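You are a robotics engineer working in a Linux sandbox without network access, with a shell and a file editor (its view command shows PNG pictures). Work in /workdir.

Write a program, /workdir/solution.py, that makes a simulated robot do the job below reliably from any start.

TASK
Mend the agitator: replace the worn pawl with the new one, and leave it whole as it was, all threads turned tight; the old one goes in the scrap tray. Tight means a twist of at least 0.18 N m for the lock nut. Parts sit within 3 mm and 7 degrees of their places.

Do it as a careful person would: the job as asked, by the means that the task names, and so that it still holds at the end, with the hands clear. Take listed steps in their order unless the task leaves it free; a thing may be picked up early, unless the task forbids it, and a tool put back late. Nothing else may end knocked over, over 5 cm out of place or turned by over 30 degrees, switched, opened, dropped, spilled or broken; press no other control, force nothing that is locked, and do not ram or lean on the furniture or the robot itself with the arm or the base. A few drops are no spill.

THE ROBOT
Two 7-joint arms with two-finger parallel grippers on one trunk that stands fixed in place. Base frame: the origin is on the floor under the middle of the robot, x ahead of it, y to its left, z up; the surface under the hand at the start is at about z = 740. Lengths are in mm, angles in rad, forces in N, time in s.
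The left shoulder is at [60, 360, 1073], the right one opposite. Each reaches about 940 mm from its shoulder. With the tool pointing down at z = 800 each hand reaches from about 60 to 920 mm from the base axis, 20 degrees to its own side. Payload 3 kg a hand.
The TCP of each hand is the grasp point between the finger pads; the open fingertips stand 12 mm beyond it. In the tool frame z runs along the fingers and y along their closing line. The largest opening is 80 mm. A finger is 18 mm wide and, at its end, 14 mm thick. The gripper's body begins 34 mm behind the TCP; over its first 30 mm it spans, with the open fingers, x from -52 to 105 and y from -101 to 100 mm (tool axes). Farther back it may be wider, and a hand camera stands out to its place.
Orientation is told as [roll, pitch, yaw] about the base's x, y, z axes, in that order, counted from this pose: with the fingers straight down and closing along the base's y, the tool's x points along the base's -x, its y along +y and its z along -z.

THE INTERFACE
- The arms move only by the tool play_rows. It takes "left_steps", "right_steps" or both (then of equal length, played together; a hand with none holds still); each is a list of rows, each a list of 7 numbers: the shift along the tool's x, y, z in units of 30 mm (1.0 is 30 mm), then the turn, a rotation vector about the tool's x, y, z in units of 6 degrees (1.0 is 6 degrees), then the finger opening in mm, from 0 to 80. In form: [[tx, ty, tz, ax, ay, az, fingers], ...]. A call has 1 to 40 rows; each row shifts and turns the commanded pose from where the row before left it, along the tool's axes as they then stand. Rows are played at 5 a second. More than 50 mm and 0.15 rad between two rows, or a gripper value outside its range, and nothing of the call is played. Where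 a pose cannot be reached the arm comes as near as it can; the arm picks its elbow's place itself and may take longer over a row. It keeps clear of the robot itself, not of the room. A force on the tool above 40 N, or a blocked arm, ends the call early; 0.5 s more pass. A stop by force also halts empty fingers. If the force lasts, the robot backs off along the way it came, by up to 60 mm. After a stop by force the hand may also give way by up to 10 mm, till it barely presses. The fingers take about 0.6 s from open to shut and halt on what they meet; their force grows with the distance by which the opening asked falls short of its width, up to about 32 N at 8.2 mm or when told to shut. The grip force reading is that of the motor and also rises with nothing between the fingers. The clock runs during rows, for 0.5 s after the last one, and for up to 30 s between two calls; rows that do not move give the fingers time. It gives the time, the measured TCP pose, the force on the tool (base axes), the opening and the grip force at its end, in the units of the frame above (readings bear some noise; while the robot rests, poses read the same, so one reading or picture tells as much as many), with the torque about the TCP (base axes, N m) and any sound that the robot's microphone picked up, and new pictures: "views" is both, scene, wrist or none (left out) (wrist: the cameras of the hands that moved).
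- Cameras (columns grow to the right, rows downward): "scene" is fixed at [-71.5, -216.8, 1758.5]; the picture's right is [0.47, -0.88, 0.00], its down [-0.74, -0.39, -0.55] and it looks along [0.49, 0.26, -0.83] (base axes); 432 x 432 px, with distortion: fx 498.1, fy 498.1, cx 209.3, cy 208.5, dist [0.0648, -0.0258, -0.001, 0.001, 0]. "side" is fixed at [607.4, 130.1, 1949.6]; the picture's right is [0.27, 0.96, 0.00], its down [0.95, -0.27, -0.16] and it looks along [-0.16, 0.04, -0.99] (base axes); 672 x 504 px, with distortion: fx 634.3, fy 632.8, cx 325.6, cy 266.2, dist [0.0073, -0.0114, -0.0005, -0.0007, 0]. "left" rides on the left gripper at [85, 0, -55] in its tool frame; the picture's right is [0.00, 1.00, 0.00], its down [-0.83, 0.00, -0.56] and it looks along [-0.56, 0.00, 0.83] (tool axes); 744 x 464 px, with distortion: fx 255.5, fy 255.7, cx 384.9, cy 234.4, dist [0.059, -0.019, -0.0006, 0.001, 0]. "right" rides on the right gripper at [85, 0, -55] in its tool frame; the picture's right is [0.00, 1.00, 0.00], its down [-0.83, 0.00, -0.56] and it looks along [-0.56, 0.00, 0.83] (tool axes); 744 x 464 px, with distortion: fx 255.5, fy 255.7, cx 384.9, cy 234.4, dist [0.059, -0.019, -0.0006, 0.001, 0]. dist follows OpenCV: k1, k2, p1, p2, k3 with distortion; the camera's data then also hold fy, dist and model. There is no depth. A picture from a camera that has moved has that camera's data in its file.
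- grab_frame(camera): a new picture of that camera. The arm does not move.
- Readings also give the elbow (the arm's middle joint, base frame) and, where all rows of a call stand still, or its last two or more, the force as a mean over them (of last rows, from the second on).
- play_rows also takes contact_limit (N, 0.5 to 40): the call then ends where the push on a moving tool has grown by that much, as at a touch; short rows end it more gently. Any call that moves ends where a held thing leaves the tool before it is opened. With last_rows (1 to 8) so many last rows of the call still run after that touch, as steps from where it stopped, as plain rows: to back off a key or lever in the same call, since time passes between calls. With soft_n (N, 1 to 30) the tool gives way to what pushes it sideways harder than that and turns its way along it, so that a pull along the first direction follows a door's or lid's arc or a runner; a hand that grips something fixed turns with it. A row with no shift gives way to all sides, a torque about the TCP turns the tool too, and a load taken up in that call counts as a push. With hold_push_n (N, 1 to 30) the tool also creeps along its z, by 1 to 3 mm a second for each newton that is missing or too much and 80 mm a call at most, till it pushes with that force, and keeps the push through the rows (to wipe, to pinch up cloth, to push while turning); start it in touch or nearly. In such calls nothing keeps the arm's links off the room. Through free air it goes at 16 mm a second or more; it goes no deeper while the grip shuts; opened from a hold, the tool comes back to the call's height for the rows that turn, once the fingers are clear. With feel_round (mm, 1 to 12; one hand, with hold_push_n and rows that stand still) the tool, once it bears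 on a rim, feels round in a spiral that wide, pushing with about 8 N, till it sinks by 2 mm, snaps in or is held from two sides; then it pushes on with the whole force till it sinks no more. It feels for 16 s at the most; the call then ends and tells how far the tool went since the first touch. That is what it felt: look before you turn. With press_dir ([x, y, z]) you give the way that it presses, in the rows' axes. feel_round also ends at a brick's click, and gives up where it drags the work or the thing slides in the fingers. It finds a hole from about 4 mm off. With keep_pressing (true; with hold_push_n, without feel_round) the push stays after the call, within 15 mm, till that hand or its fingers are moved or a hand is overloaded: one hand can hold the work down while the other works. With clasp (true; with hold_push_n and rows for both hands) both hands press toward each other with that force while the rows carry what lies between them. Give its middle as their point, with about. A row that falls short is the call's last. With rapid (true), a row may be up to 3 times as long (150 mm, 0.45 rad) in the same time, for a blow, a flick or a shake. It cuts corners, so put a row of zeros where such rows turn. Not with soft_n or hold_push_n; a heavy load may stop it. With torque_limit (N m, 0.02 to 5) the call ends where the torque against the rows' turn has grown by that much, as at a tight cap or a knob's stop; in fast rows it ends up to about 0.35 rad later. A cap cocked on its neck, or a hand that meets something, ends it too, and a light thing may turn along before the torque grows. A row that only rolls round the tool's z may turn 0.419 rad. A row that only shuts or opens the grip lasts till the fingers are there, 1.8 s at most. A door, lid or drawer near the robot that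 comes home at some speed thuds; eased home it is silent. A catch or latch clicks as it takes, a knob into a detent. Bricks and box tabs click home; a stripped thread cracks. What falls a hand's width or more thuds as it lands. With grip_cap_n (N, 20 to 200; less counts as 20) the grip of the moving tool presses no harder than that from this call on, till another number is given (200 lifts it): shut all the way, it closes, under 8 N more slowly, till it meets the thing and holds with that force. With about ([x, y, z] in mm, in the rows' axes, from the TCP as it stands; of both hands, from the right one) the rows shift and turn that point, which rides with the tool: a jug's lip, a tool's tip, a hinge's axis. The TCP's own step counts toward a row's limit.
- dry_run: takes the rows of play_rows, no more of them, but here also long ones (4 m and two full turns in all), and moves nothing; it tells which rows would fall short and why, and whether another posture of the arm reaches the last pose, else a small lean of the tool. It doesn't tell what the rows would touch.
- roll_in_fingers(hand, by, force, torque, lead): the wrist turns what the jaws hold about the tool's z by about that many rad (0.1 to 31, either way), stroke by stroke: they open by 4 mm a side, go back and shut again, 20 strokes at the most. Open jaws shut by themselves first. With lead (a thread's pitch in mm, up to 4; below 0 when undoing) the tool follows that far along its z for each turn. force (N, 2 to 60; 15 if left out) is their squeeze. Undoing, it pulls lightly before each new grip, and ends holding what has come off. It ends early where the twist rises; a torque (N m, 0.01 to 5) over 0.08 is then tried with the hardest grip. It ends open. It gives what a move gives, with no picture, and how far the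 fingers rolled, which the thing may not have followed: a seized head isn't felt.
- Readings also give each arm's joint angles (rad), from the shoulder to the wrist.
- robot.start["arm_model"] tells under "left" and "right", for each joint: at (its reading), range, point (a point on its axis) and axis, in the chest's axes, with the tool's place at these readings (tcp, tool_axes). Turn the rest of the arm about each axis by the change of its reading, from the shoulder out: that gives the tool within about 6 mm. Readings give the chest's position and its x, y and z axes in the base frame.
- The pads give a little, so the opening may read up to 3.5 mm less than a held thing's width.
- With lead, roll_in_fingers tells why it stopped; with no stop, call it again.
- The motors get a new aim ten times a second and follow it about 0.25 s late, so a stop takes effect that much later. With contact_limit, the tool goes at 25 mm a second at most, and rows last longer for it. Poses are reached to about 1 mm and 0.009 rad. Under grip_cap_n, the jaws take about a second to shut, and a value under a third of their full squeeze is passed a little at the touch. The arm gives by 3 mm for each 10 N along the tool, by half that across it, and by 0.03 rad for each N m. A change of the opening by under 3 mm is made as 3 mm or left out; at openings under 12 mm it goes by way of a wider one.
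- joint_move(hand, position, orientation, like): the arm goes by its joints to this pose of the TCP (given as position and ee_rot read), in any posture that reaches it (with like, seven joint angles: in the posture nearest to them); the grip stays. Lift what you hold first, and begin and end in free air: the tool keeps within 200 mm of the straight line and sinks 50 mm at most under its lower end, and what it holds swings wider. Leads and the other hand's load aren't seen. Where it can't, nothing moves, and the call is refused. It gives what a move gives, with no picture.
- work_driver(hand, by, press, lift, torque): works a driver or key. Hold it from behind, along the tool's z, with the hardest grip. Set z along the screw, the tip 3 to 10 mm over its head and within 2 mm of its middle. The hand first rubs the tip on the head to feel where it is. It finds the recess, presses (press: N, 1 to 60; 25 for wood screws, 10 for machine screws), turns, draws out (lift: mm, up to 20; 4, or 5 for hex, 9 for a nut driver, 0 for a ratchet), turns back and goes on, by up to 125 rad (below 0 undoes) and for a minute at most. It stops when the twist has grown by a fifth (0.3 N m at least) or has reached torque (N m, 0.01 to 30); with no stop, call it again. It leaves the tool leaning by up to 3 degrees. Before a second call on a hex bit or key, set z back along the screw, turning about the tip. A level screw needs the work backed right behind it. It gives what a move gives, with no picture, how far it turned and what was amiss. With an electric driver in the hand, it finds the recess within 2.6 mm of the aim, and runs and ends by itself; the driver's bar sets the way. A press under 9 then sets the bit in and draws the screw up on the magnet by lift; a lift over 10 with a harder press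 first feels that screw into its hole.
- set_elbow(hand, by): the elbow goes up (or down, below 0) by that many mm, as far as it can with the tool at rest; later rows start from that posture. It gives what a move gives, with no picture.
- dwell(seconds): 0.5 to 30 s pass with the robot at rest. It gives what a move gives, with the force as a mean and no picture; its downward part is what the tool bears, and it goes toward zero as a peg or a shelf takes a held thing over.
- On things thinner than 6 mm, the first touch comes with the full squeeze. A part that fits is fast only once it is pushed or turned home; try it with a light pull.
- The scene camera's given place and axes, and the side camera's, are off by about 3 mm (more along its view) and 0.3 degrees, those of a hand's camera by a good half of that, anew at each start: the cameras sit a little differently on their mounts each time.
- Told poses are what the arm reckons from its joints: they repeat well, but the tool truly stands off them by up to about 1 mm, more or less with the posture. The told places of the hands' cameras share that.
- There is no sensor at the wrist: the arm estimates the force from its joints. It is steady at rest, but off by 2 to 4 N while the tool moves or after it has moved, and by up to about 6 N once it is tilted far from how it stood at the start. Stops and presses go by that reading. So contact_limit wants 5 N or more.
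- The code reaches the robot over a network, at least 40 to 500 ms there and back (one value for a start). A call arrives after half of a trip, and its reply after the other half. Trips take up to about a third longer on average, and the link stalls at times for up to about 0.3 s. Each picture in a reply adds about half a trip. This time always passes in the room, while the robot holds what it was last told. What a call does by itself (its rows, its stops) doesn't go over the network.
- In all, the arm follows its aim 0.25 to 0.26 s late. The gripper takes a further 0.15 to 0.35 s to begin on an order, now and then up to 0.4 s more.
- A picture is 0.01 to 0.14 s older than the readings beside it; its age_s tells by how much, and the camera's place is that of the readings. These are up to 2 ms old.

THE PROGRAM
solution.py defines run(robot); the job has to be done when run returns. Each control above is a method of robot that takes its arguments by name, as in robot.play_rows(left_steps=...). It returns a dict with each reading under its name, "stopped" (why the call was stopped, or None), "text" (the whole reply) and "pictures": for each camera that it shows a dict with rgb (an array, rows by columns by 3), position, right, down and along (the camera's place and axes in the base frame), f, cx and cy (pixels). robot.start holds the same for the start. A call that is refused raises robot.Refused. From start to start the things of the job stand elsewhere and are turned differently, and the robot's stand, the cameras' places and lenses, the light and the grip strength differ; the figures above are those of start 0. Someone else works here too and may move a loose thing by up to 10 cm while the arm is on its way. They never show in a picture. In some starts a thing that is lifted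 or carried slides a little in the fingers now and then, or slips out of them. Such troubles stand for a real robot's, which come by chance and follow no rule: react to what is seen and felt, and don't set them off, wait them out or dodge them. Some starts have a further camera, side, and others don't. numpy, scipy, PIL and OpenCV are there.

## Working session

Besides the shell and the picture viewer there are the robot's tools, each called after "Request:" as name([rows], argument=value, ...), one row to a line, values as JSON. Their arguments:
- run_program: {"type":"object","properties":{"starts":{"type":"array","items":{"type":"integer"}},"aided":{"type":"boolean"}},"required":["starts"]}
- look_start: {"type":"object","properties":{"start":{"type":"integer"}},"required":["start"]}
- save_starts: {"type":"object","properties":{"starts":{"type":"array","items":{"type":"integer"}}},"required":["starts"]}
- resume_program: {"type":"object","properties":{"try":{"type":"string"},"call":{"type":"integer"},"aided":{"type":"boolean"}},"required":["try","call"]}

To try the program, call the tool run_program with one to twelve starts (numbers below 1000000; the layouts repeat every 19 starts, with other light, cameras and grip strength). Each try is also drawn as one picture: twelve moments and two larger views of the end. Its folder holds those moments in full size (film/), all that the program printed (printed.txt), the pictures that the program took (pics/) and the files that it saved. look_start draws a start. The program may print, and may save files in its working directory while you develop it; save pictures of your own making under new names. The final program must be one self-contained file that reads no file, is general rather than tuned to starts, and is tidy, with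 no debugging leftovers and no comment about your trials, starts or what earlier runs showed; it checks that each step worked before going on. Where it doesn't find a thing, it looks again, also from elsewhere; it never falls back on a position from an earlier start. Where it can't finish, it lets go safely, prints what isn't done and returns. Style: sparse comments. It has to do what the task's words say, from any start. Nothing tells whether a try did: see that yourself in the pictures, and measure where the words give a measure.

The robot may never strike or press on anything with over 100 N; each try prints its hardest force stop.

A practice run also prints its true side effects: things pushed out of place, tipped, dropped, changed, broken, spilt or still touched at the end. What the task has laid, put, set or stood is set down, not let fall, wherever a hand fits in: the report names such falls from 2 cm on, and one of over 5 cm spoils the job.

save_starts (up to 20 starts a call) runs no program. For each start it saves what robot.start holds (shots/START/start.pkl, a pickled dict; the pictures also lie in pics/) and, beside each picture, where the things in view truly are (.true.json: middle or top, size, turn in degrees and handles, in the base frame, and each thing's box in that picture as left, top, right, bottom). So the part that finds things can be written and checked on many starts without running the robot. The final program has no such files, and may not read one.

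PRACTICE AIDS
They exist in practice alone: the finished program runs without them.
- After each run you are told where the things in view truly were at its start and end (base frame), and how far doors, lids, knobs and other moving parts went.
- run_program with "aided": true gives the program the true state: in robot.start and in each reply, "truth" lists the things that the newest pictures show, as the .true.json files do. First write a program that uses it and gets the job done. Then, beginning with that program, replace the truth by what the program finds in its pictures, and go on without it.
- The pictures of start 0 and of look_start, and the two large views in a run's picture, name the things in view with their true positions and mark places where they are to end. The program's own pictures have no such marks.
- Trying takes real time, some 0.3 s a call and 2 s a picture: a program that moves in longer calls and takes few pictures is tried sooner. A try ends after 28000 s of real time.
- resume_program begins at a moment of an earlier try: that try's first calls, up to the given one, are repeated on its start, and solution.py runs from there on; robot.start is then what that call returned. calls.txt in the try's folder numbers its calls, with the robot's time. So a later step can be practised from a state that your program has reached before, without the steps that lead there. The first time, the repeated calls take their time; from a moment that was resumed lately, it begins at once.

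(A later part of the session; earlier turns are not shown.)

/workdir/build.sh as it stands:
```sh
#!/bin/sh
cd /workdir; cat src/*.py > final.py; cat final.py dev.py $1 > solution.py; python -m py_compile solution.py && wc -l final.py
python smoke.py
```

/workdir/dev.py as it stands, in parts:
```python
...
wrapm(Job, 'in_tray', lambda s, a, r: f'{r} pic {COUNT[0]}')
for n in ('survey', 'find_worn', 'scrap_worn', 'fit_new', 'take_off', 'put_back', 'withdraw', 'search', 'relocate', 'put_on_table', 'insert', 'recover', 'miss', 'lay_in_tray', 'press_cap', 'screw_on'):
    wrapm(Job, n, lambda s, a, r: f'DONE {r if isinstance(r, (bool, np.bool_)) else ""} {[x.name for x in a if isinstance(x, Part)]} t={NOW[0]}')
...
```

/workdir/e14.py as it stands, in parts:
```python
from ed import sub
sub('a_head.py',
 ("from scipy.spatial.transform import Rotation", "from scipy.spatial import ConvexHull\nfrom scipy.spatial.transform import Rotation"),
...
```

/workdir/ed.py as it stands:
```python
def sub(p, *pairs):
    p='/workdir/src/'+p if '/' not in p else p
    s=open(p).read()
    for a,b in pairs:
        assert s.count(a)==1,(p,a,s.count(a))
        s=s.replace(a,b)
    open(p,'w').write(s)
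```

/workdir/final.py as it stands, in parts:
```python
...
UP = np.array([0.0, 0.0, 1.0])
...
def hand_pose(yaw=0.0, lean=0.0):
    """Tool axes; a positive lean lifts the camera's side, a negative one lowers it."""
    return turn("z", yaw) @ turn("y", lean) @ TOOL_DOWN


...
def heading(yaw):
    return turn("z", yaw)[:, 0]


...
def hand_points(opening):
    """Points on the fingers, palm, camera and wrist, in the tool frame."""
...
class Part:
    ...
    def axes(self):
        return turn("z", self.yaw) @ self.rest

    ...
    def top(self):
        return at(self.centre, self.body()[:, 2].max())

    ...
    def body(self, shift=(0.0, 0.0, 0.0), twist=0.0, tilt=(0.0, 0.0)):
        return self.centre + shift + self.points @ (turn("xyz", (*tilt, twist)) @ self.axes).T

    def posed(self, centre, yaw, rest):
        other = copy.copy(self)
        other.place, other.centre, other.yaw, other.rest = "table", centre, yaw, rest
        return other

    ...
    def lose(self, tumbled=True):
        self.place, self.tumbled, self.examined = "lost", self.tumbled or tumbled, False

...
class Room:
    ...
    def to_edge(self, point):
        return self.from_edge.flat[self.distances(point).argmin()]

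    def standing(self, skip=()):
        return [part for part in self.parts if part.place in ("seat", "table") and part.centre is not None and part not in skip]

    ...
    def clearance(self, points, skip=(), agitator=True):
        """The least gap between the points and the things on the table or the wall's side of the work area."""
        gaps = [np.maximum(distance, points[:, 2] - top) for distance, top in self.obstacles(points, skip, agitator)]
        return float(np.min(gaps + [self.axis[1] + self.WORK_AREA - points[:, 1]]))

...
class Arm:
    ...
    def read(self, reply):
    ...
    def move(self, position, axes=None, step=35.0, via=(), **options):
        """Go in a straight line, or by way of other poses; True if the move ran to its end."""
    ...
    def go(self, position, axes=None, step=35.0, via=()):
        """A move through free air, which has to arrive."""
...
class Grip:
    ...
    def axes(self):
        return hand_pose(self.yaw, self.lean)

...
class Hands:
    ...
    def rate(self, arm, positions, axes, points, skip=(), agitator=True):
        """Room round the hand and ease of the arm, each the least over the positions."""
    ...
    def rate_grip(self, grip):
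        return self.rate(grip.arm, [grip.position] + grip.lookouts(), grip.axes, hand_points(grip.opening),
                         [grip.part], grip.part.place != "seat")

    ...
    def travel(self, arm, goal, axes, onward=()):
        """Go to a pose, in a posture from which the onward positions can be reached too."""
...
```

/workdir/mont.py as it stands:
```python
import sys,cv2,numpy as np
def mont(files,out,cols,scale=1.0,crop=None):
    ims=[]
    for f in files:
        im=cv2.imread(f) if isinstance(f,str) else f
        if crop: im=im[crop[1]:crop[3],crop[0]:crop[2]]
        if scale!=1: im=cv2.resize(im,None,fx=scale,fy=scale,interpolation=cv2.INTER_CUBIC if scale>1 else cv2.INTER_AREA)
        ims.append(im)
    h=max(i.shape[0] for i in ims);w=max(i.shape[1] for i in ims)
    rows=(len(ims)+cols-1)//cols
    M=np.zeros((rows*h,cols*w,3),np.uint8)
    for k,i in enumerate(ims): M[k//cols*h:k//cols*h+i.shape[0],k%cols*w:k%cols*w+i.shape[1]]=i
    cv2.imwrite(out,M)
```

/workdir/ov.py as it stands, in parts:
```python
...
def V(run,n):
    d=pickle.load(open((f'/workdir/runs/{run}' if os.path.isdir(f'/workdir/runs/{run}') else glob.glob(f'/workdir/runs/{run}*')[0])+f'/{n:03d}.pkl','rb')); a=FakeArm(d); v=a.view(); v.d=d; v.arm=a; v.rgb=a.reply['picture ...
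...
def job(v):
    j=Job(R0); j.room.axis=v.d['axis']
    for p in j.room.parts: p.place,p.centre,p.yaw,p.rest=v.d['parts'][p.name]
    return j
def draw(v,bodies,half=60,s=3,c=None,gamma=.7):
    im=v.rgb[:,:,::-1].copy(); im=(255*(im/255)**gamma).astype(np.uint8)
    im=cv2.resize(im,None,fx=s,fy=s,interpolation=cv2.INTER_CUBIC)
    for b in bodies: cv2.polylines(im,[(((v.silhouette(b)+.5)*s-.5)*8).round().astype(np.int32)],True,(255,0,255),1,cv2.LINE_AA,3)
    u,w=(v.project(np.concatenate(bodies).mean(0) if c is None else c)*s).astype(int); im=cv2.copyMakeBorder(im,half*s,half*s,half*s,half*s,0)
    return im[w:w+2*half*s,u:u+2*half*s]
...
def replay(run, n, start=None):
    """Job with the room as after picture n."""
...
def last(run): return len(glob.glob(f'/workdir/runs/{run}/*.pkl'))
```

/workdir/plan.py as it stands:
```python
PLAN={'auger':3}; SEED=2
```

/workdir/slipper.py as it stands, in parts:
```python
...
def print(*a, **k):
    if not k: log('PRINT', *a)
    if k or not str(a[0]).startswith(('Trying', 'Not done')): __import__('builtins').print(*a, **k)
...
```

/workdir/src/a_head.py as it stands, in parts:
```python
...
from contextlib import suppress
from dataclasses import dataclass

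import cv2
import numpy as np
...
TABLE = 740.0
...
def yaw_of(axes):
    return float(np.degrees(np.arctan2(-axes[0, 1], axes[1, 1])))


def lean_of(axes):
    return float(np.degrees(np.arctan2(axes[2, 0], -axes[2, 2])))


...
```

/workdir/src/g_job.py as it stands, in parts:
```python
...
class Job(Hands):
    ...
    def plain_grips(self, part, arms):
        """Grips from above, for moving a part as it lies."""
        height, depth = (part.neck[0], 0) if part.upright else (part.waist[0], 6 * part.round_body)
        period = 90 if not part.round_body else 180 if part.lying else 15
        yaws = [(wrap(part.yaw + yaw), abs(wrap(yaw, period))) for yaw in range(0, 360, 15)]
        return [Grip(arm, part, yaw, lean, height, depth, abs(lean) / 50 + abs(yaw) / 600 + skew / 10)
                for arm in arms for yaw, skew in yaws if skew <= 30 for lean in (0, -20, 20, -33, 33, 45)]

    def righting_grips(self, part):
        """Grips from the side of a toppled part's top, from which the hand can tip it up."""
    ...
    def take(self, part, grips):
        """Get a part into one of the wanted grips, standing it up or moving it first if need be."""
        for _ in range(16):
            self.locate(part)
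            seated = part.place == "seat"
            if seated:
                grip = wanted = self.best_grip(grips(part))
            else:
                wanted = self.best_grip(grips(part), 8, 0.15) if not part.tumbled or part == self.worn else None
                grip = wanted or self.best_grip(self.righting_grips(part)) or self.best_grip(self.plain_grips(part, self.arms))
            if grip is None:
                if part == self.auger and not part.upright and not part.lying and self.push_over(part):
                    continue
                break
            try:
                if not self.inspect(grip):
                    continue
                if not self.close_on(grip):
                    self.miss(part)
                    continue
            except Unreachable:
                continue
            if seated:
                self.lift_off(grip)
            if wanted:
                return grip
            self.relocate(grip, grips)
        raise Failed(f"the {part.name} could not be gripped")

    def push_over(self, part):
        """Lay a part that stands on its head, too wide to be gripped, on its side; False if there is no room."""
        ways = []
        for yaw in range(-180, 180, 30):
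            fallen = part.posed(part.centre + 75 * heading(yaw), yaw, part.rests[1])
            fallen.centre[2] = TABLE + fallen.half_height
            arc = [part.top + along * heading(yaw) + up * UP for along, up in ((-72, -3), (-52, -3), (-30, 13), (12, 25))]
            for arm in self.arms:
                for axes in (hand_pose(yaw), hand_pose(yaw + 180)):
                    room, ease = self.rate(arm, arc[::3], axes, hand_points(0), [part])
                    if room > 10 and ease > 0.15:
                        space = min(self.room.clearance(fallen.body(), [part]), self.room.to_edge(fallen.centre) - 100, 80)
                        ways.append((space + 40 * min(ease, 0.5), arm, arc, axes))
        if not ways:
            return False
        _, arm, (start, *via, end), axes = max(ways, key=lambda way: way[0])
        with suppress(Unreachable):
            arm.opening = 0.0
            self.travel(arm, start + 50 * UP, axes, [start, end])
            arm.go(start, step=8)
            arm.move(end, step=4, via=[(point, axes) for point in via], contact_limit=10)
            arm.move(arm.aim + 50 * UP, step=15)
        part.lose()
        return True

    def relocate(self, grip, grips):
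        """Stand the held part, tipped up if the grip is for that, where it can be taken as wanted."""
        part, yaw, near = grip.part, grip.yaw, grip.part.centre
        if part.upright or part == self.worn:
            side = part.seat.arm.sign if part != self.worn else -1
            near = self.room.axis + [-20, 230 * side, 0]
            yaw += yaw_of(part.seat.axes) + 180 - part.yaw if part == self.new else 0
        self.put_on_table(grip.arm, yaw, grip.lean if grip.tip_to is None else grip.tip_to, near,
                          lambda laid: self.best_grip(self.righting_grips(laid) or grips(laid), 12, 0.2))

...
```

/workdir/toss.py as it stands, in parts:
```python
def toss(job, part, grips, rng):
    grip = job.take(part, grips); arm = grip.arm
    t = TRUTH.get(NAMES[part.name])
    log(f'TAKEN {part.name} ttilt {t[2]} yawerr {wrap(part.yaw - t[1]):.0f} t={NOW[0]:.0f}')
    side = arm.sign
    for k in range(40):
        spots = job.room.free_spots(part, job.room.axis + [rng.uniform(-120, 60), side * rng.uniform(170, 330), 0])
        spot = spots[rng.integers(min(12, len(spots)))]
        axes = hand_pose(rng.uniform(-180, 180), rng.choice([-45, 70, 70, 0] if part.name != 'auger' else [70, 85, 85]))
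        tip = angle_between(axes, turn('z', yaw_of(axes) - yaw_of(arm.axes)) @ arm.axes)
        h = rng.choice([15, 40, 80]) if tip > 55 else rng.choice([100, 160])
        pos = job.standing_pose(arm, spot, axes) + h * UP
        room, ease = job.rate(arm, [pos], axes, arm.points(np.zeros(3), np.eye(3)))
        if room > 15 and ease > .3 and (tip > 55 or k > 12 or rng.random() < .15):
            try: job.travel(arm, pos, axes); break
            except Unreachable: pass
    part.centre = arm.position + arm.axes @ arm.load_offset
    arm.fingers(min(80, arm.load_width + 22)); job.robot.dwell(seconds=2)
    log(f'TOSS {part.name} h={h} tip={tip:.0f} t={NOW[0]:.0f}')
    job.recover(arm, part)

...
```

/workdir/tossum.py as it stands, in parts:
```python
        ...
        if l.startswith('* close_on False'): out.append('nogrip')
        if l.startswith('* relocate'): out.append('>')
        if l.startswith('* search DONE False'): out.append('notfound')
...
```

```bash
cd /workdir && cat > t.py <<'E'
from ov import *
def gap(g):
    faces, points = ConvexHull(g.part.body()).equations, hand_points(g.opening)
    palm = g.position + points[points[:, 2] < -30] @ g.axes.T
    return (palm @ faces[:, :3].T + faces[:, 3]).max(axis=1).min()
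for run,s in (('030_start2',2),('030_start16',16),('030_start8',8)):
    j=replay(run,last(run),s); p=j.auger; p.tumbled=True
    print(run,j.room.axis,p.centre,p.yaw,p.tilt,[(q.name,(q.centre-j.room.axis)[:2]) for q in j.room.standing()])
    for g in j.righting_grips(p)+j.plain_grips(p,[j.left]):
        if g.arm.side=='left' and gap(g)>-2: print('  ',round(g.yaw),g.lean,g.tip_to is not None,np.round(j.rate_grip(g),2),round(gap(g)),end=';')
    print()
E
python t.py | cut -c1-1500; grep -n -B4 -A3 "passed its limit" runs/030_start0/log.txt | cut -c1-250; tail -8 runs/030_start0/log.txt | cut -c1-200
```

```text
030_start2 [659.64 261.   740.  ] [595.32 595.03 786.  ] 180 0.0 [('cap', array([-29.59, 218.82])), ('lock nut', array([-119.03,  189.11])), ('auger', array([-64.31, 334.03])), ('retainer', array([0., 0.])), ('new pawl', array([-201.38,  -88.28])), ('scrap tray', array([  23.7 , -238.63]))]
   -180 0 False [37.79  0.16] 28;   -180 -20 False [37.35  0.3 ] 19;   -180 20 False [36.49 -1.  ] 19;   -180 -33 False [7.18 0.33] 14;   -180 33 False [35.99  0.  ] 14;   -180 45 False [35.75 -1.  ] 13;   -165 0 False [37.88  0.35] 28;   -165 -20 False [37.67  0.39] 19;   -165 20 False [37.74  0.27] 19;   -165 -33 False [15.93  0.39] 14;   -165 33 False [36.73  0.  ] 14;   -165 45 False [32.47 -1.  ] 13;   -150 0 False [37.2   0.62] 28;   -150 -20 False [36.28  0.59] 19;   -150 20 False [36.88  0.6 ] 19;   -150 -33 False [27.26  0.58] 14;   -150 33 False [36.73  0.24] 14;   -150 45 False [32.47 -1.  ] 13;   -135 0 False [42.12  0.88] 28;   -135 -20 False [39.75  0.77] 19;   -135 20 False [40.77  0.64] 19;   -135 -33 False [38.78  0.75] 14;   -135 33 False [36.73  0.33] 14;   -135 45 False [32.47  0.07] 13;   -120 0 False [46.43  0.9 ] 28;   -120 -20 False [48.94  0.96] 19;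   -120 20 False [40.77  0.7 ] 19;   -120 -33 False [47.57  0.91] 14;   -120 33 False [37.52  0.49] 14;   -120 45 False [35.68  0.65] 13;   -105 0 False [59.4   0.92] 28;   -105 -20 False [61.62  1.14] 19;   -105 20 False [48.96  0.77] 19;   -105 -33 False [60.1   1.05] 14;   -105 33 False [33.98  0.74] 14;   -105 45 False [28.33  0.72] 13;   -90 0 False [66.77  0.94] 28;   -90 -20 False [74.18  1.09] 19;   -90 20 False [48.96  0.86] 19;   -90 -33 False [72.66  1.1 ] 14;   -90 33 False [33.98  0.85] 14;   -90 45 False [21.59  0.85] 13;   -75 0 False [62.89  0.94] 28;   -75 -20 False [84.53  1.02] 19;   -75 
030_start16 [510.26 160.87 740.  ] [431.25 611.68 784.65] 70 119.99999999999999 [('cap', array([-28.94, 229.18])), ('lock nut', array([ -0.08, 379.25])), ('auger', array([-79.01, 450.82])), ('retainer', array([0., 0.])), ('new pawl', array([ -86.3 , -165.36])), ('scrap tray', array([ -31.68, -313.09]))]
   70 50 True [-73.58  -1.  ] 15;   -110 -33 True [-5.34 -1.  ] 6;   70 43 True [-55.23  -1.  ] 12;   -110 -25 True [24.97  0.83] -1;   70 35 True [-30.98  -1.  ] 8;   55 50 True [-51.99  -1.  ] 15;   -125 -33 True [6.74 0.67] 3;   55 43 True [-35.99  -1.  ] 12;   55 35 True [-14.85  -1.  ] 7;   85 50 True [-84.94  -1.  ] 15;   -95 -33 True [-15.74  -1.  ] 3;   85 43 True [-66.91  -1.  ] 12;   85 35 True [-42.61  -1.  ] 7;   70 33 False [-22.37  -1.  ] 3;   70 45 False [-58.1  -1. ] 9;   85 33 False [-33.79  -1.  ] 3;   85 45 False [-69.56  -1.  ] 9;   100 33 False [-31.37  -1.  ] -1;   100 45 False [-66.73  -1.  ] 6;   -125 -33 False [8.53 0.67] -1;   -110 -33 False [-3.29 -1.  ] 3;   -95 -33 False [-13.57  -1.  ] -1;   40 33 False [19.21  1.03] -1;   40 45 False [-4.11 -1.  ] 6;   55 33 False [-7.35 -1.  ] 3;   55 45 False [-38.49  -1.  ] 9;
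030_start8 [760.51 209.72 740.  ] [784.86 502.39 784.65] 320 119.99999999999999 [('cap', array([-39.81, 209.64])), ('lock nut', array([-129.99,  270.18])), ('auger', array([ 24.35, 292.67])), ('retainer', array([0., 0.])), ('new pawl', array([  61.3 , -209.72])), ('scrap tray', array([ -54.89, -320.43]))]
   -40 50 True [-35.06  -1.  ] 15;   140 -33 True [ 9.63 -1.  ] 6;   -40 43 True [-22.24  -1.  ] 12;   140 -25 True [12.96 -1.  ] -1;   -40 35 True [-12.02  -1.  ] 8;   -55 50 True [-18.01  -1.  ] 15;   125 -33 True [ 1.95 -1.  ] 3;   -55 43 True [-12.62  -1.  ] 12;   -55 35 True [-0.92 -1.  ] 7;   -25 50 True [-55.79  -1.  ] 15;   155 -33 True [-14.53  -1.  ] 3;   -25 43 True [-40.63  -1.  ] 12;   -25 35 True [-20.14  -1.  ] 7;   -40 33 False [-5.51 -1.  ] 3;   -40 45 False [-23.97  -1.  ] 9;   -25 33 False [-12.56  -1.  ] 3;   -25 45 False [-42.67  -1.  ] 9;   -10 33 False [-22.08  -1.  ] -1;   -10 45 False [-52.71  -1.  ] 6;   125 -33 False [-1.4 -1. ] -1;   140 -33 False [ 8.95 -1.  ] 3;   155 -33 False [-12.56  -1.  ] -1;   -70 33 False [-11.75  -1.  ] -1;   -70 45 False [-13.86  -1.  ] 6;   -55 33 False [-1.4 -1. ] 3;   -55 45 False [-12.63  -1.  ] 9;
78-  #49 254s l play [478.7 449.7 794.1] y-60 l0 w29.2 F[0.5 0.8 0.9] q[-0.2  0.3 -0.   2.6  0.1  0.2 -1.3]  
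79-  #50 255s l play [478.7 449.9 793.9] y-60 l0 w29.2 F[0.3 1.3 0. ] q[-0.1  0.3 -0.1  2.6  0.1  0.2 -1.3] {'views': 'wrist'} 
80-      truth lock nut [479.0, 450.0, 789.0] -150.0 1
81-    pic 11 inhand err [-0.1  0.3 -0.8] tilt 1
82:  #51 258s l play [479.6 450.5 752.5] y-60 l0 w29.2 F[-0.8  0.2 -0.7] q[-0.2  0.4 -0.   2.6  0.1  0.1 -1.3] {'contact_limit': 6} stops so far: 1, the hardest at 40 N | stopped in row 12 (left hand): the force on the tool passed its limit at 40 N (
83-  #52 260s l play [479.5 450.6 752.6] y-60 l0 w53.2 F[-1.  -0.2  0. ] q[-0.2  0.4 -0.   2.6  0.1  0.1 -1.3]  stops so far: 1, the hardest at 40 N
84-  #53 261s l play [479.2 450.8 788.5] y-60 l0 w53.2 F[ 0.2 -0.5 -0.2] q[-0.2  0.3 -0.   2.6  0.1  0.2 -1.3]  stops so far: 1, the hardest at 40 N
85-* put_on_table DONE  [] t=260.8 (1.5cpu)
    pic 21 
* measure pics [19, 20, 21] match 1.00 auger table [355.4 430.7 786. ] yaw 180 tilt 180 ERR [-2.6 -1.3  0. ] -116 ttilt 180 (0.0cpu)
* measure pics [19, 20, 21] match 1.00 auger table [357.  420.5 802.3] yaw 280 tilt 41 ERR [ -1.  -11.5  16.3] -16 ttilt 180 (0.0cpu)
* measure pics [19, 20, 21] match 1.00 auger table [364.2 429.9 784.7] yaw 0 tilt 120 ERR [ 6.2 -2.1 -1.3] 64 ttilt 180 (0.0cpu)
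* examine True tumbled True pic 21 auger table [355.4 430.7 786. ] yaw 180 tilt 180 ERR [-2.6 -1.3  0. ] -116 ttilt 180 (2.5cpu)
* recover DONE  ['auger'] t=345.6 (2.8cpu)
GAVEUP auger: the auger could not be gripped truth [-102.4  321.5   46. ] ttilt 180 t=346
END the auger could not be gripped
```

```bash
cd /workdir && cat > t.py <<'E'
from ov import *
j=replay('030_start0',last('030_start0'),0); part=j.auger; part.rest=part.rests[-1]; part.centre=np.array([355.4,430.7,786])
print([(q.name,(q.centre-j.room.axis)[:2]) for q in j.room.standing()])
for yaw in range(-180,180,30):
    arc = [part.top + along * heading(yaw) + up * UP for along, up in ((-72, -3), (-52, -3), (-30, 13), (12, 25))]
    print(yaw,[np.round(j.rate(j.left, arc[::3], axes, hand_points(0), [part]),2) for axes in (hand_pose(yaw), hand_pose(yaw + 180),hand_pose(yaw,15), hand_pose(yaw + 180,15),hand_pose(yaw,-15), hand_pose(yaw + 180,-15))])
E
python t.py | sed 's/array//g'| cut -c1-200; tail -12 runs/030_start2/log.txt | cut -c1-200
```

```text
[('cap', ([ 19.82, 219.61])), ('lock nut', ([ 19.23, 339.99])), ('auger', ([-104.96,  320.18])), ('retainer', ([0., 0.])), ('new pawl', ([-109.12, -274.8 ])), ('scrap tray', ([ 186.78, -228.64]))]
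-180 [([55.64, -1.  ]), ([55.64, -1.  ]), ([56.32, -1.  ]), ([53.29,  0.14]), ([53.29,  0.14]), ([56.32, -1.  ])]
-150 [([61., -1.]), ([61., -1.]), ([56.32, -1.  ]), ([56.32,  0.14]), ([56.32,  0.14]), ([56.32, -1.  ])]
-120 [([67.98, -1.  ]), ([67.98, -1.  ]), ([61.55, -1.  ]), ([68.46,  0.12]), ([68.46,  0.12]), ([61.55, -1.  ])]
-90 [([90.4,  0. ]), ([90.4,  0. ]), ([84.32,  0.03]), ([89.24,  0.07]), ([89.24,  0.07]), ([79.66,  0.03])]
-60 [([90.4, -1. ]), ([90.4, -1. ]), ([84.32,  0.06]), ([91.74,  0.03]), ([91.74,  0.03]), ([75.12,  0.  ])]
-30 [([89., -1.]), ([89., -1.]), ([85.44,  0.01]), ([91.74, -1.  ]), ([91.74, -1.  ]), ([76.96, -1.  ])]
0 [([89., -1.]), ([89., -1.]), ([84.32, -1.  ]), ([91.74, -1.  ]), ([91.74,  0.03]), ([79.38, -1.  ])]
30 [([89., -1.]), ([89., -1.]), ([82.45, -1.  ]), ([84.32,  0.02]), ([84.32, -1.  ]), ([82.45, -1.  ])]
60 [([62.4, -1. ]), ([62.4, -1. ]), ([56.32,  0.  ]), ([61.24, -1.  ]), ([61.24, -1.  ]), ([56.32,  0.  ])]
90 [([62.4,  0. ]), ([62.4,  0. ]), ([56.32,  0.06]), ([56.32,  0.03]), ([56.32,  0.  ]), ([56.32,  0.06])]
120 [([48.4,  0. ]), ([48.4,  0. ]), ([50.31,  0.02]), ([45.13,  0.08]), ([45.13, -1.  ]), ([50.31,  0.02])]
150 [([48.4, -1. ]), ([48.4, -1. ]), ([46.71, -1.  ]), ([45.13,  0.12]), ([45.13,  0.  ]), ([46.71, -1.  ])]
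* track auger table [595.3 595.  786. ] yaw 180 tilt 0 ERR [-1.7  9.   1. ] -27 ttilt 122
  #119 350s l play [595.4 595.1 868.5] y0 l-0 w79.6 F[ 1.2  0.  -1.1] q[-0.4  0.4  0.   2.1 -0.   0.6 -0.4]  
  #120 350s l play [595.3 595.1 868.4] y0 l-0 w79.6 F[ 1.  -0.1 -1. ] q[-0.4  0.4  0.   2.1 -0.   0.6 -0.4] {'views': 'wrist'} 
    pic 25 
* measure pics [23, 24, 25] match 1.00 auger table [594.1 586.9 784.7] yaw 296 tilt 120 ERR [-2.9  0.9 -0.3] 89 ttilt 122 (0.0cpu)
* measure pics [23, 24, 25] match 1.00 auger table [578.2 597.  802.3] yaw 178 tilt 41 ERR [-18.8  11.   17.3] -29 ttilt 122 (0.0cpu)
* measure pics [23, 24, 25] match 1.00 auger table [596.5 596.3 786. ] yaw 180 tilt 0 ERR [-0.5 10.3  1. ] -27 ttilt 122 (0.0cpu)
* measure pics [23, 24, 25] match 1.00 auger table [586.1 596.4 786. ] yaw 180 tilt 180 ERR [-10.9  10.4   1. ] -27 ttilt 122 (0.0cpu)
* examine True tumbled True pic 25 auger table [594.1 586.9 784.7] yaw 296 tilt 120 ERR [-2.9  0.9 -0.3] 89 ttilt 122 (0.4cpu)
* recover DONE  ['auger'] t=350.3 (0.6cpu)
GAVEUP auger: the auger could not be gripped truth [-62.6 325.   45. ] ttilt 122 t=350
END the auger could not be gripped
```

```bash
cd /workdir && cat > e16.py <<'E'
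import re
p='src/g_job.py'; s=open(p).read()
a=s.index("    def push_over(self, part):"); b=s.index("    def relocate(self, grip, grips):")
s=s[:a]+'''    def nudge(self, part):
        """Push a part that no grip fits toward free space, toppling it if it stands on its head; False if there is no room."""
        low = max(-28, TABLE + 15 - part.top[2])
        stroke = [(-part.radius - 22, low), (15, low)]
        if part == self.auger and part.tilt > 179:
            stroke = [(-75, -3), (-52, -3), (-30, 13), (12, 25)]
        ways = []
        for yaw in range(-180, 180, 30):
            pushed = part.posed(part.centre + 75 * heading(yaw), yaw, part.rest)
            space = min(self.room.clearance(pushed.body(), [part]), self.room.to_edge(pushed.centre) - 100, 80)
            path = [part.top + along * heading(yaw) + up * UP for along, up in stroke]
            for arm, side, lean in product(self.arms, (0, 180), (0, -15, 15)):
                axes = hand_pose(yaw + side, lean)
                room, ease = self.rate(arm, [path[0], path[-1]], axes, hand_points(0), [part])
                if room > 10 and ease > 0.1 and space > -20:
                    ways.append((space + 60 * min(ease, 0.5) - abs(lean), arm, path, axes))
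        if not ways:
            return False
        _, arm, (start, *via, end), axes = max(ways, key=lambda way: way[0])
        with suppress(Unreachable):
            arm.opening = 0.0
            self.travel(arm, start + 70 * UP, axes, [start, end])
            arm.go(start, step=8)
            arm.move(end, step=4, via=[(point, axes) for point in via], contact_limit=10)
            arm.move(arm.aim + 70 * UP, step=15)
        part.centre = part.centre + end - start
        part.lose()
        return True

'''+s[b:]
s=s.replace("""                if part == self.auger and not part.upright and not part.lying and self.push_over(part):
                    continue
                break
""","""                if seated or not self.nudge(part):
                    break
                continue
""").replace("        part.centre = part.centre + end - start\n","")
open(p,'w').write(s)
from ed import sub
sub('a_head.py',("from dataclasses import dataclass\n","from dataclasses import dataclass\nfrom itertools import product\n"))
E
python e16.py && sed -i "s/'relocate', 'put_on_table'/'relocate', 'nudge', 'put_on_table'/" dev.py && sed -i "s/        if l.startswith('\* relocate'): out.append('>')/        if l.startswith('* relocate'): out.append('>')\n        if l.startswith('* nudge'): out.append('push' if 'True' in l else 'NOPUSH')/" tossum.py && ./build.sh "toss.py plan.py" && cat > t.py <<'E'
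from ov import *
import time
j=replay('030_start2',last('030_start2'),2); part=j.auger; part.rest=part.rests[1]; part.centre=np.array([594.1,586.9,784.7]); part.yaw=296
class Stop(Exception): pass
def tr(arm,goal,axes,on): print(arm.side,goal,yaw_of(axes),lean_of(axes),on); raise Stop
j.travel=tr; t=time.time()
try: print(j.nudge(part))
except Stop: pass
print(time.time()-t)
E
python t.py
```

```text
1686 final.py
smoke ok, first call joint_move
left [551.3  512.77 890.33] 59.99999999999999 0.0 [array([551.3 , 512.77, 820.33]), array([601.6 , 599.89, 820.33])]
2.4620203971862793
```

Request:
run_program(starts=[0,2,16,8,9,12], aided=true)

```text
start 0: the program ran to its end; ended at 940 s after 345 calls; force stops 0; side effects: none; picture: runs/031_start0/film.png
truly, at the start (base frame, mm): new pawl middle [352.0, -161.0, 748.0], turned -77.0 degrees; agitator auger middle [460.0, 110.0, 883.0], turned -90.0 degrees; softener cap middle [460.0, 110.0, 952.0], turned -90.0 degrees; scrap tray top [649.0, -118.0, 744.0], turned -112.0 degrees; scrap tray middle [649.0, -118.0, 754.0], turned -112.0 degrees
truly, at the end (base frame, mm):

start 2: the program ran to its end; ended at 763 s after 367 calls; force stops 0; side effects: none; picture: runs/031_start2/film.png
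truly, at the start (base frame, mm): new pawl middle [460.0, 172.0, 748.0], turned -27.0 degrees; agitator auger middle [660.0, 260.0, 883.0], turned -90.0 degrees; softener cap middle [660.0, 260.0, 952.0], turned -90.0 degrees; scrap tray top [684.0, 23.0, 744.0], turned -17.0 degrees; scrap tray middle [684.0, 23.0, 754.0], turned -17.0 degrees
truly, at the end (base frame, mm): new pawl middle [460.0, 172.0, 748.0], turned -27.0 degrees; ratchet pawl middle [660.0, 234.0, 858.0], turned -90.0 degrees; ratchet pawl middle [686.0, 260.0, 858.0], turned 0.0 degrees; pawl retainer middle [660.0, 260.0, 877.0], turned -90.0 degrees; agitator auger middle [631.0, 660.0, 786.0], turned 70.0 degrees; lock nut middle [540.0, 539.0, 748.0], turned -91.0 degrees; softener cap middle [631.0, 480.0, 770.0], turned -90.0 degrees; worn pawl middle [634.0, 260.0, 858.0], turned 180.0 degrees; scrap tray top [684.0, 23.0, 744.0], turned -17.0 degrees; leaflet middle [879.0, 693.0, 873.0], turned -100.0 degrees; agitator base middle [660.0, 260.0, 847.0], turned -90.0 degrees

start 16: the program ran to its end; ended at 792 s after 396 calls; force stops 0; side effects: none; picture: runs/031_start16/film.png
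truly, at the start (base frame, mm): new pawl middle [423.0, -5.0, 748.0], turned 131.0 degrees; agitator auger middle [510.0, 160.0, 883.0], turned -90.0 degrees; softener cap middle [510.0, 160.0, 952.0], turned -90.0 degrees; scrap tray top [479.0, -151.0, 744.0], turned -11.0 degrees; agitator base middle [510.0, 160.0, 847.0], turned -90.0 degrees
truly, at the end (base frame, mm): new pawl middle [423.0, -5.0, 748.0], turned 131.0 degrees; pawl retainer middle [510.0, 160.0, 877.0], turned -90.0 degrees; agitator auger middle [421.0, 660.0, 786.0], turned 167.0 degrees; lock nut middle [510.0, 540.0, 748.0], turned -98.0 degrees; softener cap middle [480.0, 389.0, 770.0], turned -90.0 degrees; scrap tray top [479.0, -151.0, 744.0], turned -11.0 degrees; leaflet middle [743.0, 586.0, 873.0], turned -108.0 degrees
Trying again: the auger slipped out of the fingers.

start 8: the program ran to its end; ended at 888 s after 384 calls; force stops 0; side effects: none; picture: runs/031_start8/film.png
truly, at the start (base frame, mm): new pawl middle [820.0, 2.0, 748.0], turned -148.0 degrees; agitator auger middle [760.0, 210.0, 883.0], turned -90.0 degrees; softener cap middle [760.0, 210.0, 952.0], turned -90.0 degrees; scrap tray top [706.0, -110.0, 744.0], turned -147.0 degrees
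truly, at the end (base frame, mm): new pawl middle [820.0, 2.0, 748.0], turned -148.0 degrees; ratchet pawl middle [760.0, 184.0, 858.0], turned -90.0 degrees; pawl retainer middle [760.0, 210.0, 877.0], turned -90.0 degrees; agitator auger middle [749.0, 570.0, 786.0], turned -129.0 degrees; lock nut middle [629.0, 480.0, 748.0], turned -93.0 degrees; softener cap middle [720.0, 421.0, 770.0], turned -90.0 degrees; worn pawl middle [734.0, 210.0, 858.0], turned 180.0 degrees; scrap tray top [706.0, -110.0, 744.0], turned -147.0 degrees; leaflet middle [1058.0, 513.0, 873.0], turned -89.0 degrees; agitator base middle [760.0, 210.0, 847.0], turned -90.0 degrees
Trying again: the auger slipped out of the fingers.

start 9: the program ran to its end; ended at 920 s after 430 calls; force stops 0; side effects: none; picture: runs/031_start9/film.png
truly, at the start (base frame, mm): new pawl middle [525.0, -64.0, 748.0], turned 104.0 degrees; agitator auger middle [610.0, 160.0, 883.0], turned -90.0 degrees; softener cap middle [610.0, 160.0, 952.0], turned -90.0 degrees; scrap tray top [684.0, -19.0, 744.0], turned -180.0 degrees; agitator base middle [610.0, 160.0, 847.0], turned -90.0 degrees; scrap tray middle [684.0, -19.0, 754.0], turned -180.0 degrees
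truly, at the end (base frame, mm): new pawl middle [525.0, -64.0, 748.0], turned 104.0 degrees; ratchet pawl middle [610.0, 134.0, 858.0], turned -90.0 degrees; ratchet pawl middle [636.0, 160.0, 858.0], turned 0.0 degrees; pawl retainer middle [610.0, 160.0, 877.0], turned -90.0 degrees; agitator auger middle [540.0, 540.0, 786.0], turned -74.0 degrees; lock nut middle [661.0, 360.0, 748.0], turned -59.0 degrees; softener cap middle [571.0, 390.0, 770.0], turned -90.0 degrees; worn pawl middle [584.0, 160.0, 858.0], turned 180.0 degrees; scrap tray top [684.0, -19.0, 744.0], turned -180.0 degrees; leaflet middle [830.0, 579.0, 873.0], turned -78.0 degrees; agitator base middle [610.0, 160.0, 847.0], turned -90.0 degrees
Trying again: the auger slipped out of the fingers.
Trying again: the auger slipped out of the fingers.
Trying again: the auger slipped out of the fingers.
Trying again: the auger slipped out of the fingers.

start 12: the program ran to its end; ended at 646 s after 313 calls; force stops 0; side effects: none; picture: runs/031_start12/film.png
truly, at the start (base frame, mm): new pawl middle [400.0, 72.0, 748.0], turned -169.0 degrees; agitator auger middle [560.0, 110.0, 883.0], turned -90.0 degrees; softener cap middle [560.0, 110.0, 952.0], turned -90.0 degrees; scrap tray top [561.0, -195.0, 744.0], turned -99.0 degrees; scrap tray middle [561.0, -195.0, 754.0], turned -99.0 degrees; agitator base middle [560.0, 110.0, 847.0], turned -90.0 degrees
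truly, at the end (base frame, mm): new pawl middle [400.0, 72.0, 748.0], turned -169.0 degrees; ratchet pawl middle [560.0, 84.0, 858.0], turned -90.0 degrees; ratchet pawl middle [586.0, 110.0, 858.0], turned 0.0 degrees; pawl retainer middle [560.0, 110.0, 877.0], turned -90.0 degrees; agitator auger middle [480.0, 571.0, 786.0], turned 25.0 degrees; lock nut middle [570.0, 451.0, 748.0], turned -61.0 degrees; softener cap middle [540.0, 330.0, 770.0], turned -90.0 degrees; worn pawl middle [534.0, 110.0, 858.0], turned -180.0 degrees; scrap tray top [561.0, -195.0, 744.0], turned -99.0 degrees; leaflet middle [804.0, 517.0, 873.0], turned -107.0 degrees
Trying again: the auger slipped out of the fingers.
```

```bash
cd /workdir && python tossum.py 031 | cut -c1-600
```

```text
031_start0  | auger: 180 push 180 push 180 push 180 push 180 push 180 push 180 push 180 push 180 push 180 push 180 push 180 push 180 push 180 push 180 push 180 push GAVEUP auger: the auger could not be gripped truth [-38.3 503.4  46. ] ttilt 180 t=940
031_start12  | auger: 120 > ?@25 0 OK  | auger: 120 slip 0 OK  | auger: 120 > ?@52 0 OK
031_start16  | auger: 120 > MISS@29(t0) ?@32 0 OK slip ?@41 0 OK  | auger: slip 120 > 41 > ?@61 0 OK  | auger: ?@70 120 > 0 > OK
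031_start2  | auger: MISS@21(t122) 120 > ?@29 0 OK  | auger: 180 push 180 push 180 push 180 push 120 > ?@59 0 OK  | auger: 120 > ?@73 0 OK
031_start8  | auger: MISS@22(t119) 120 > ?@30 0 OK  | auger: 120 > ?@44 ?@47 0 OK  | auger: WRONG180/0@57 push 120 > ?@65 0 OK slip 0 OK
031_start9  | auger: 120 slip 120 > ?@31 MISS@34(t0) ?@36 0 OK slip 0 OK  | auger: 120 > ?@56 0 OK  | auger: ?@65 120 slip 120 > ?@79 0 OK slip 0 OK
```

```bash
cd /workdir && cat > e17.py <<'E'
from ed import sub
sub('g_job.py',
("""        stroke = [(-part.radius - 22, low), (15, low)]
        if part == self.auger and part.tilt > 179:
            stroke = [(-75, -3), (-52, -3), (-30, 13), (12, 25)]
""","""        stroke, opening, sides = [(-part.radius - 22, low), (15, low)], 0.0, (0, 180)
        if part == self.auger and part.tilt > 179:
            # With its rim between the fingers, a pad drags it up and over.
            stroke, opening, sides = [(-36, 0), (-24, -4), (-2, 15), (42, 25)], 40.0, (90, -90)
"""),
("product(self.arms, (0, 180), (0, -15, 15))","product(self.arms, sides, (0, -15, 15))"),
("axes, hand_points(0), [part])","axes, hand_points(opening), [part])"),
("            arm.opening = 0.0\n","            arm.opening = opening\n"))
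E
python e17.py && cp toss.py toss0.py && python - <<'E'
s=open('toss.py').read()
s=s.replace("    part.centre = arm.position + arm.axes @ arm.load_offset\n","    part.centre = arm.position + arm.axes @ arm.load_offset\n")
open('toss.py','w').write(s)
E
./build.sh "toss.py plan.py"; grep -n "TOSS" runs/031_start0/log.txt runs/031_start2/log.txt runs/029_start{9,16,8,0}/log.txt
```

```text
1687 final.py
smoke ok, first call joint_move
runs/031_start0/log.txt:136:TOSS auger h=80 tip=85 t=310
runs/031_start2/log.txt:135:TOSS auger h=15 tip=85 t=318
runs/031_start2/log.txt:256:TOSS auger h=80 tip=85 t=431
runs/031_start2/log.txt:452:TOSS auger h=40 tip=70 t=672
runs/029_start9/log.txt:135:TOSS auger h=80 tip=85 t=351
runs/029_start16/log.txt:134:TOSS auger h=80 tip=85 t=328
runs/029_start8/log.txt:236:TOSS auger h=15 tip=70 t=443
runs/029_start8/log.txt:338:TOSS auger h=80 tip=85 t=563
runs/029_start0/log.txt:134:TOSS auger h=80 tip=85 t=307
runs/029_start0/log.txt:289:TOSS auger h=80 tip=70 t=458
runs/029_start0/log.txt:405:TOSS auger h=80 tip=85 t=583
```

Request:
run_program(starts=[0,2,19], aided=true)

```text
start 0: the program ran to its end; ended at 862 s after 483 calls; force stops 1, the hardest at 44 N; side effects: none; picture: runs/032_start0/film.png
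truly, at the start (base frame, mm): new pawl middle [352.0, -161.0, 748.0], turned -77.0 degrees; agitator auger middle [460.0, 110.0, 883.0], turned -90.0 degrees; softener cap middle [460.0, 110.0, 952.0], turned -90.0 degrees; scrap tray top [649.0, -118.0, 744.0], turned -112.0 degrees; scrap tray middle [649.0, -118.0, 754.0], turned -112.0 degrees
truly, at the end (base frame, mm): new pawl middle [352.0, -161.0, 748.0], turned -77.0 degrees; ratchet pawl middle [460.0, 84.0, 858.0], turned -90.0 degrees; pawl retainer middle [460.0, 110.0, 877.0], turned -90.0 degrees; agitator auger middle [450.0, 599.0, 786.0], turned -71.0 degrees; lock nut middle [479.0, 449.0, 748.0], turned -149.0 degrees; softener cap middle [483.0, 326.0, 770.0], turned -90.0 degrees; worn pawl middle [434.0, 110.0, 858.0], turned -180.0 degrees; scrap tray top [649.0, -118.0, 744.0], turned -112.0 degrees; leaflet middle [740.0, 348.0, 873.0], turned -98.0 degrees
Trying again: the auger slipped out of the fingers.

start 2: the program ran to its end; ended at 397 s after 145 calls; force stops 0; side effects: none; picture: runs/032_start2/film.png
truly, at the start (base frame, mm): new pawl middle [460.0, 172.0, 748.0], turned -27.0 degrees; agitator auger middle [660.0, 260.0, 883.0], turned -90.0 degrees; softener cap middle [660.0, 260.0, 952.0], turned -90.0 degrees; scrap tray top [684.0, 23.0, 744.0], turned -17.0 degrees; scrap tray middle [684.0, 23.0, 754.0], turned -17.0 degrees
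truly, at the end (base frame, mm): new pawl middle [460.0, 172.0, 748.0], turned -27.0 degrees; ratchet pawl middle [660.0, 234.0, 858.0], turned -90.0 degrees; ratchet pawl middle [686.0, 260.0, 858.0], turned 0.0 degrees; ratchet pawl middle [660.0, 286.0, 858.0], turned 90.0 degrees; pawl retainer middle [660.0, 260.0, 877.0], turned -90.0 degrees; agitator auger middle [651.0, 600.0, 784.0], turned 158.0 degrees; lock nut middle [540.0, 450.0, 748.0], turned -120.0 degrees; softener cap middle [643.0, 468.0, 770.0], turned -89.0 degrees; worn pawl middle [634.0, 260.0, 858.0], turned -180.0 degrees; scrap tray top [684.0, 23.0, 744.0], turned -17.0 degrees; leaflet middle [879.0, 693.0, 873.0], turned -100.0 degrees; agitator base middle [660.0, 260.0, 847.0], turned -90.0 degrees

start 19: the program ran to its end; ended at 830 s after 385 calls; force stops 1, the hardest at 40 N; side effects: none; picture: runs/032_start19/film.png
truly, at the start (base frame, mm): new pawl middle [352.0, -161.0, 748.0], turned -77.0 degrees; agitator auger middle [460.0, 110.0, 883.0], turned -90.0 degrees; softener cap middle [460.0, 110.0, 952.0], turned -90.0 degrees; scrap tray top [649.0, -118.0, 744.0], turned -112.0 degrees; scrap tray middle [649.0, -118.0, 754.0], turned -112.0 degrees
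truly, at the end (base frame, mm): new pawl middle [352.0, -161.0, 748.0], turned -77.0 degrees; ratchet pawl middle [460.0, 84.0, 858.0], turned -90.0 degrees; pawl retainer middle [460.0, 110.0, 877.0], turned -90.0 degrees; agitator auger middle [419.0, 571.0, 786.0], turned -103.0 degrees; lock nut middle [509.0, 451.0, 748.0], turned -72.0 degrees; softener cap middle [482.0, 328.0, 770.0], turned -89.0 degrees; scrap tray top [649.0, -118.0, 744.0], turned -112.0 degrees; leaflet middle [740.0, 348.0, 873.0], turned -98.0 degrees
Trying again: the auger slipped out of the fingers.
```

```bash
cd /workdir && python tossum.py 032 | cut -c1-600
```

```text
032_start0  | auger: 120 > MISS@27(t0) ?@32 0 OK  | auger: ?@40 WRONG180/0@43 push WRONG180/0@47 push 120 slip 120 nogrip 120 push 120 > ?@72 0 OK  | auger: 120 FORCE > ?@87 120 > ?@94 MISS@97(t0) 0 OK
032_start19  | auger: ?@19 U 120 FORCE slip 120 > 0 OK  | auger: ?@40 120 > ?@49 0 OK  | auger: 180 push 120 > ?@67 0 OK
032_start2  | auger: WRONG41/119@21 nogrip 120 push 120 NOPUSH GAVEUP auger: the auger could not be gripped truth [ -8.8 339.   44. ] ttilt 121 t=397
```

```bash
cd /workdir && cat exam.py; python exam.py 032_0:43:auger 032_0:47:auger 031_8:57:auger 032_2:21:auger 032_0:27:auger 031_0:21:auger | cut -c1-400
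```

```text
from ov import *
ims=[]
for a in sys.argv[1:]:
    run,n,name=a.split(':'); n=int(n); run=run.replace('_','_start'); vs=[V(run,k) for k in (n-2,n-1,n)]; j=job(vs[2]); p=getattr(j,name); p.tumbled=True; p.place='table'
    if name!='auger': vs=vs[1:]
    t=vs[-1].d['truth'][{'auger':'agitator auger','retainer':'pawl retainer','nut':'lock nut','cap':'softener cap','new':'new pawl','worn':'worn pawl'}[name]]
    out=[]
    for s in p.sightings(vs[0]):
        if apart(s.centre,t[0])<40: m=j.measure(s,vs,4); out.append((round(m,2),round(s.tilt),(s.centre-t[0]).round().tolist(),s))
    out.sort(key=lambda x:-x[0]); print(a,'t',t[2],[o[:3] for o in out])
    for v in vs[-2:]: ims.append(draw(v,[o[3].body() for o in out[:1]],half=125,s=1,c=np.array(t[0],float)) if out else draw(v,[np.array(t[0])+rings((3,0))],half=125,s=1))
mont(ims,'v/a.png',6,1)
032_0:43:auger t 0 []
032_0:47:auger t 0 [(np.float64(0.93), 180, [12.0, -37.0, 0.0])]
031_8:57:auger t 0 []
032_2:21:auger t 119 [(np.float64(0.94), 41, [-20.0, 1.0, 19.0]), (np.float64(0.93), 120, [-2.0, 4.0, 2.0]), (np.float64(0.89), 180, [-15.0, 5.0, 3.0]), (0.0, 0, [-5.0, 8.0, 3.0])]
032_0:27:auger t 0 []
031_0:21:auger t 180 [(np.float64(0.95), 180, [-2.0, -1.0, 0.0]), (0.0, 41, [3.0, -10.0, 16.0]), (0.0, 120, [6.0, 1.0, -1.0])]
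```

```bash
cd /workdir && cat > t.py <<'E'
from ov import *
ims=[]
for run,ns in (('032_start0',(41,42,43)),('032_start0',(45,46,47)),('031_start8',(55,56,57)),('032_start0',(25,26,27))):
    for n in ns:
        v=V(run,n); t=v.d['truth']['agitator auger']; j=job(v); a=j.auger.posed(np.array(t[0],float),0,np.eye(3))
        ims.append(draw(v,[a.body()],half=130,s=1))
mont(ims,'v/a.png',6,1)
E
python t.py; grep -A6 "pic 43 $" runs/032_start0/log.txt | cut -c1-200
```

```text
    pic 43 
* measure pics [41, 42, 43] match 1.00 auger table [419.6 512.8 786. ] yaw 19 tilt 180 ERR [ 16.6 -65.2   0. ] 6 ttilt 0 (0.0cpu)
* measure pics [41, 42, 43] match 1.00 auger table [413.1 512.4 802.3] yaw 196 tilt 41 ERR [ 10.1 -65.6  16.3] -177 ttilt 0 (0.0cpu)
* measure pics [41, 42, 43] match 1.00 auger table [425.  527.2 784.7] yaw 70 tilt 120 ERR [ 22.  -50.8  -1.3] 57 ttilt 0 (0.0cpu)
* examine True tumbled True pic 43 auger table [419.6 512.8 786. ] yaw 19 tilt 180 ERR [ 16.6 -65.2   0. ] 6 ttilt 0 (1.2cpu)
* recover DONE  ['auger'] t=460.6 (1.7cpu)
  #199 476s l play [420.6 476.4 901.8] y-0 l0 w40.0 F[ 0.4 -0.1 -0.6] q[-0.2 -0.2 -0.1  2.8 -0.   0.5 -0.3]  
```

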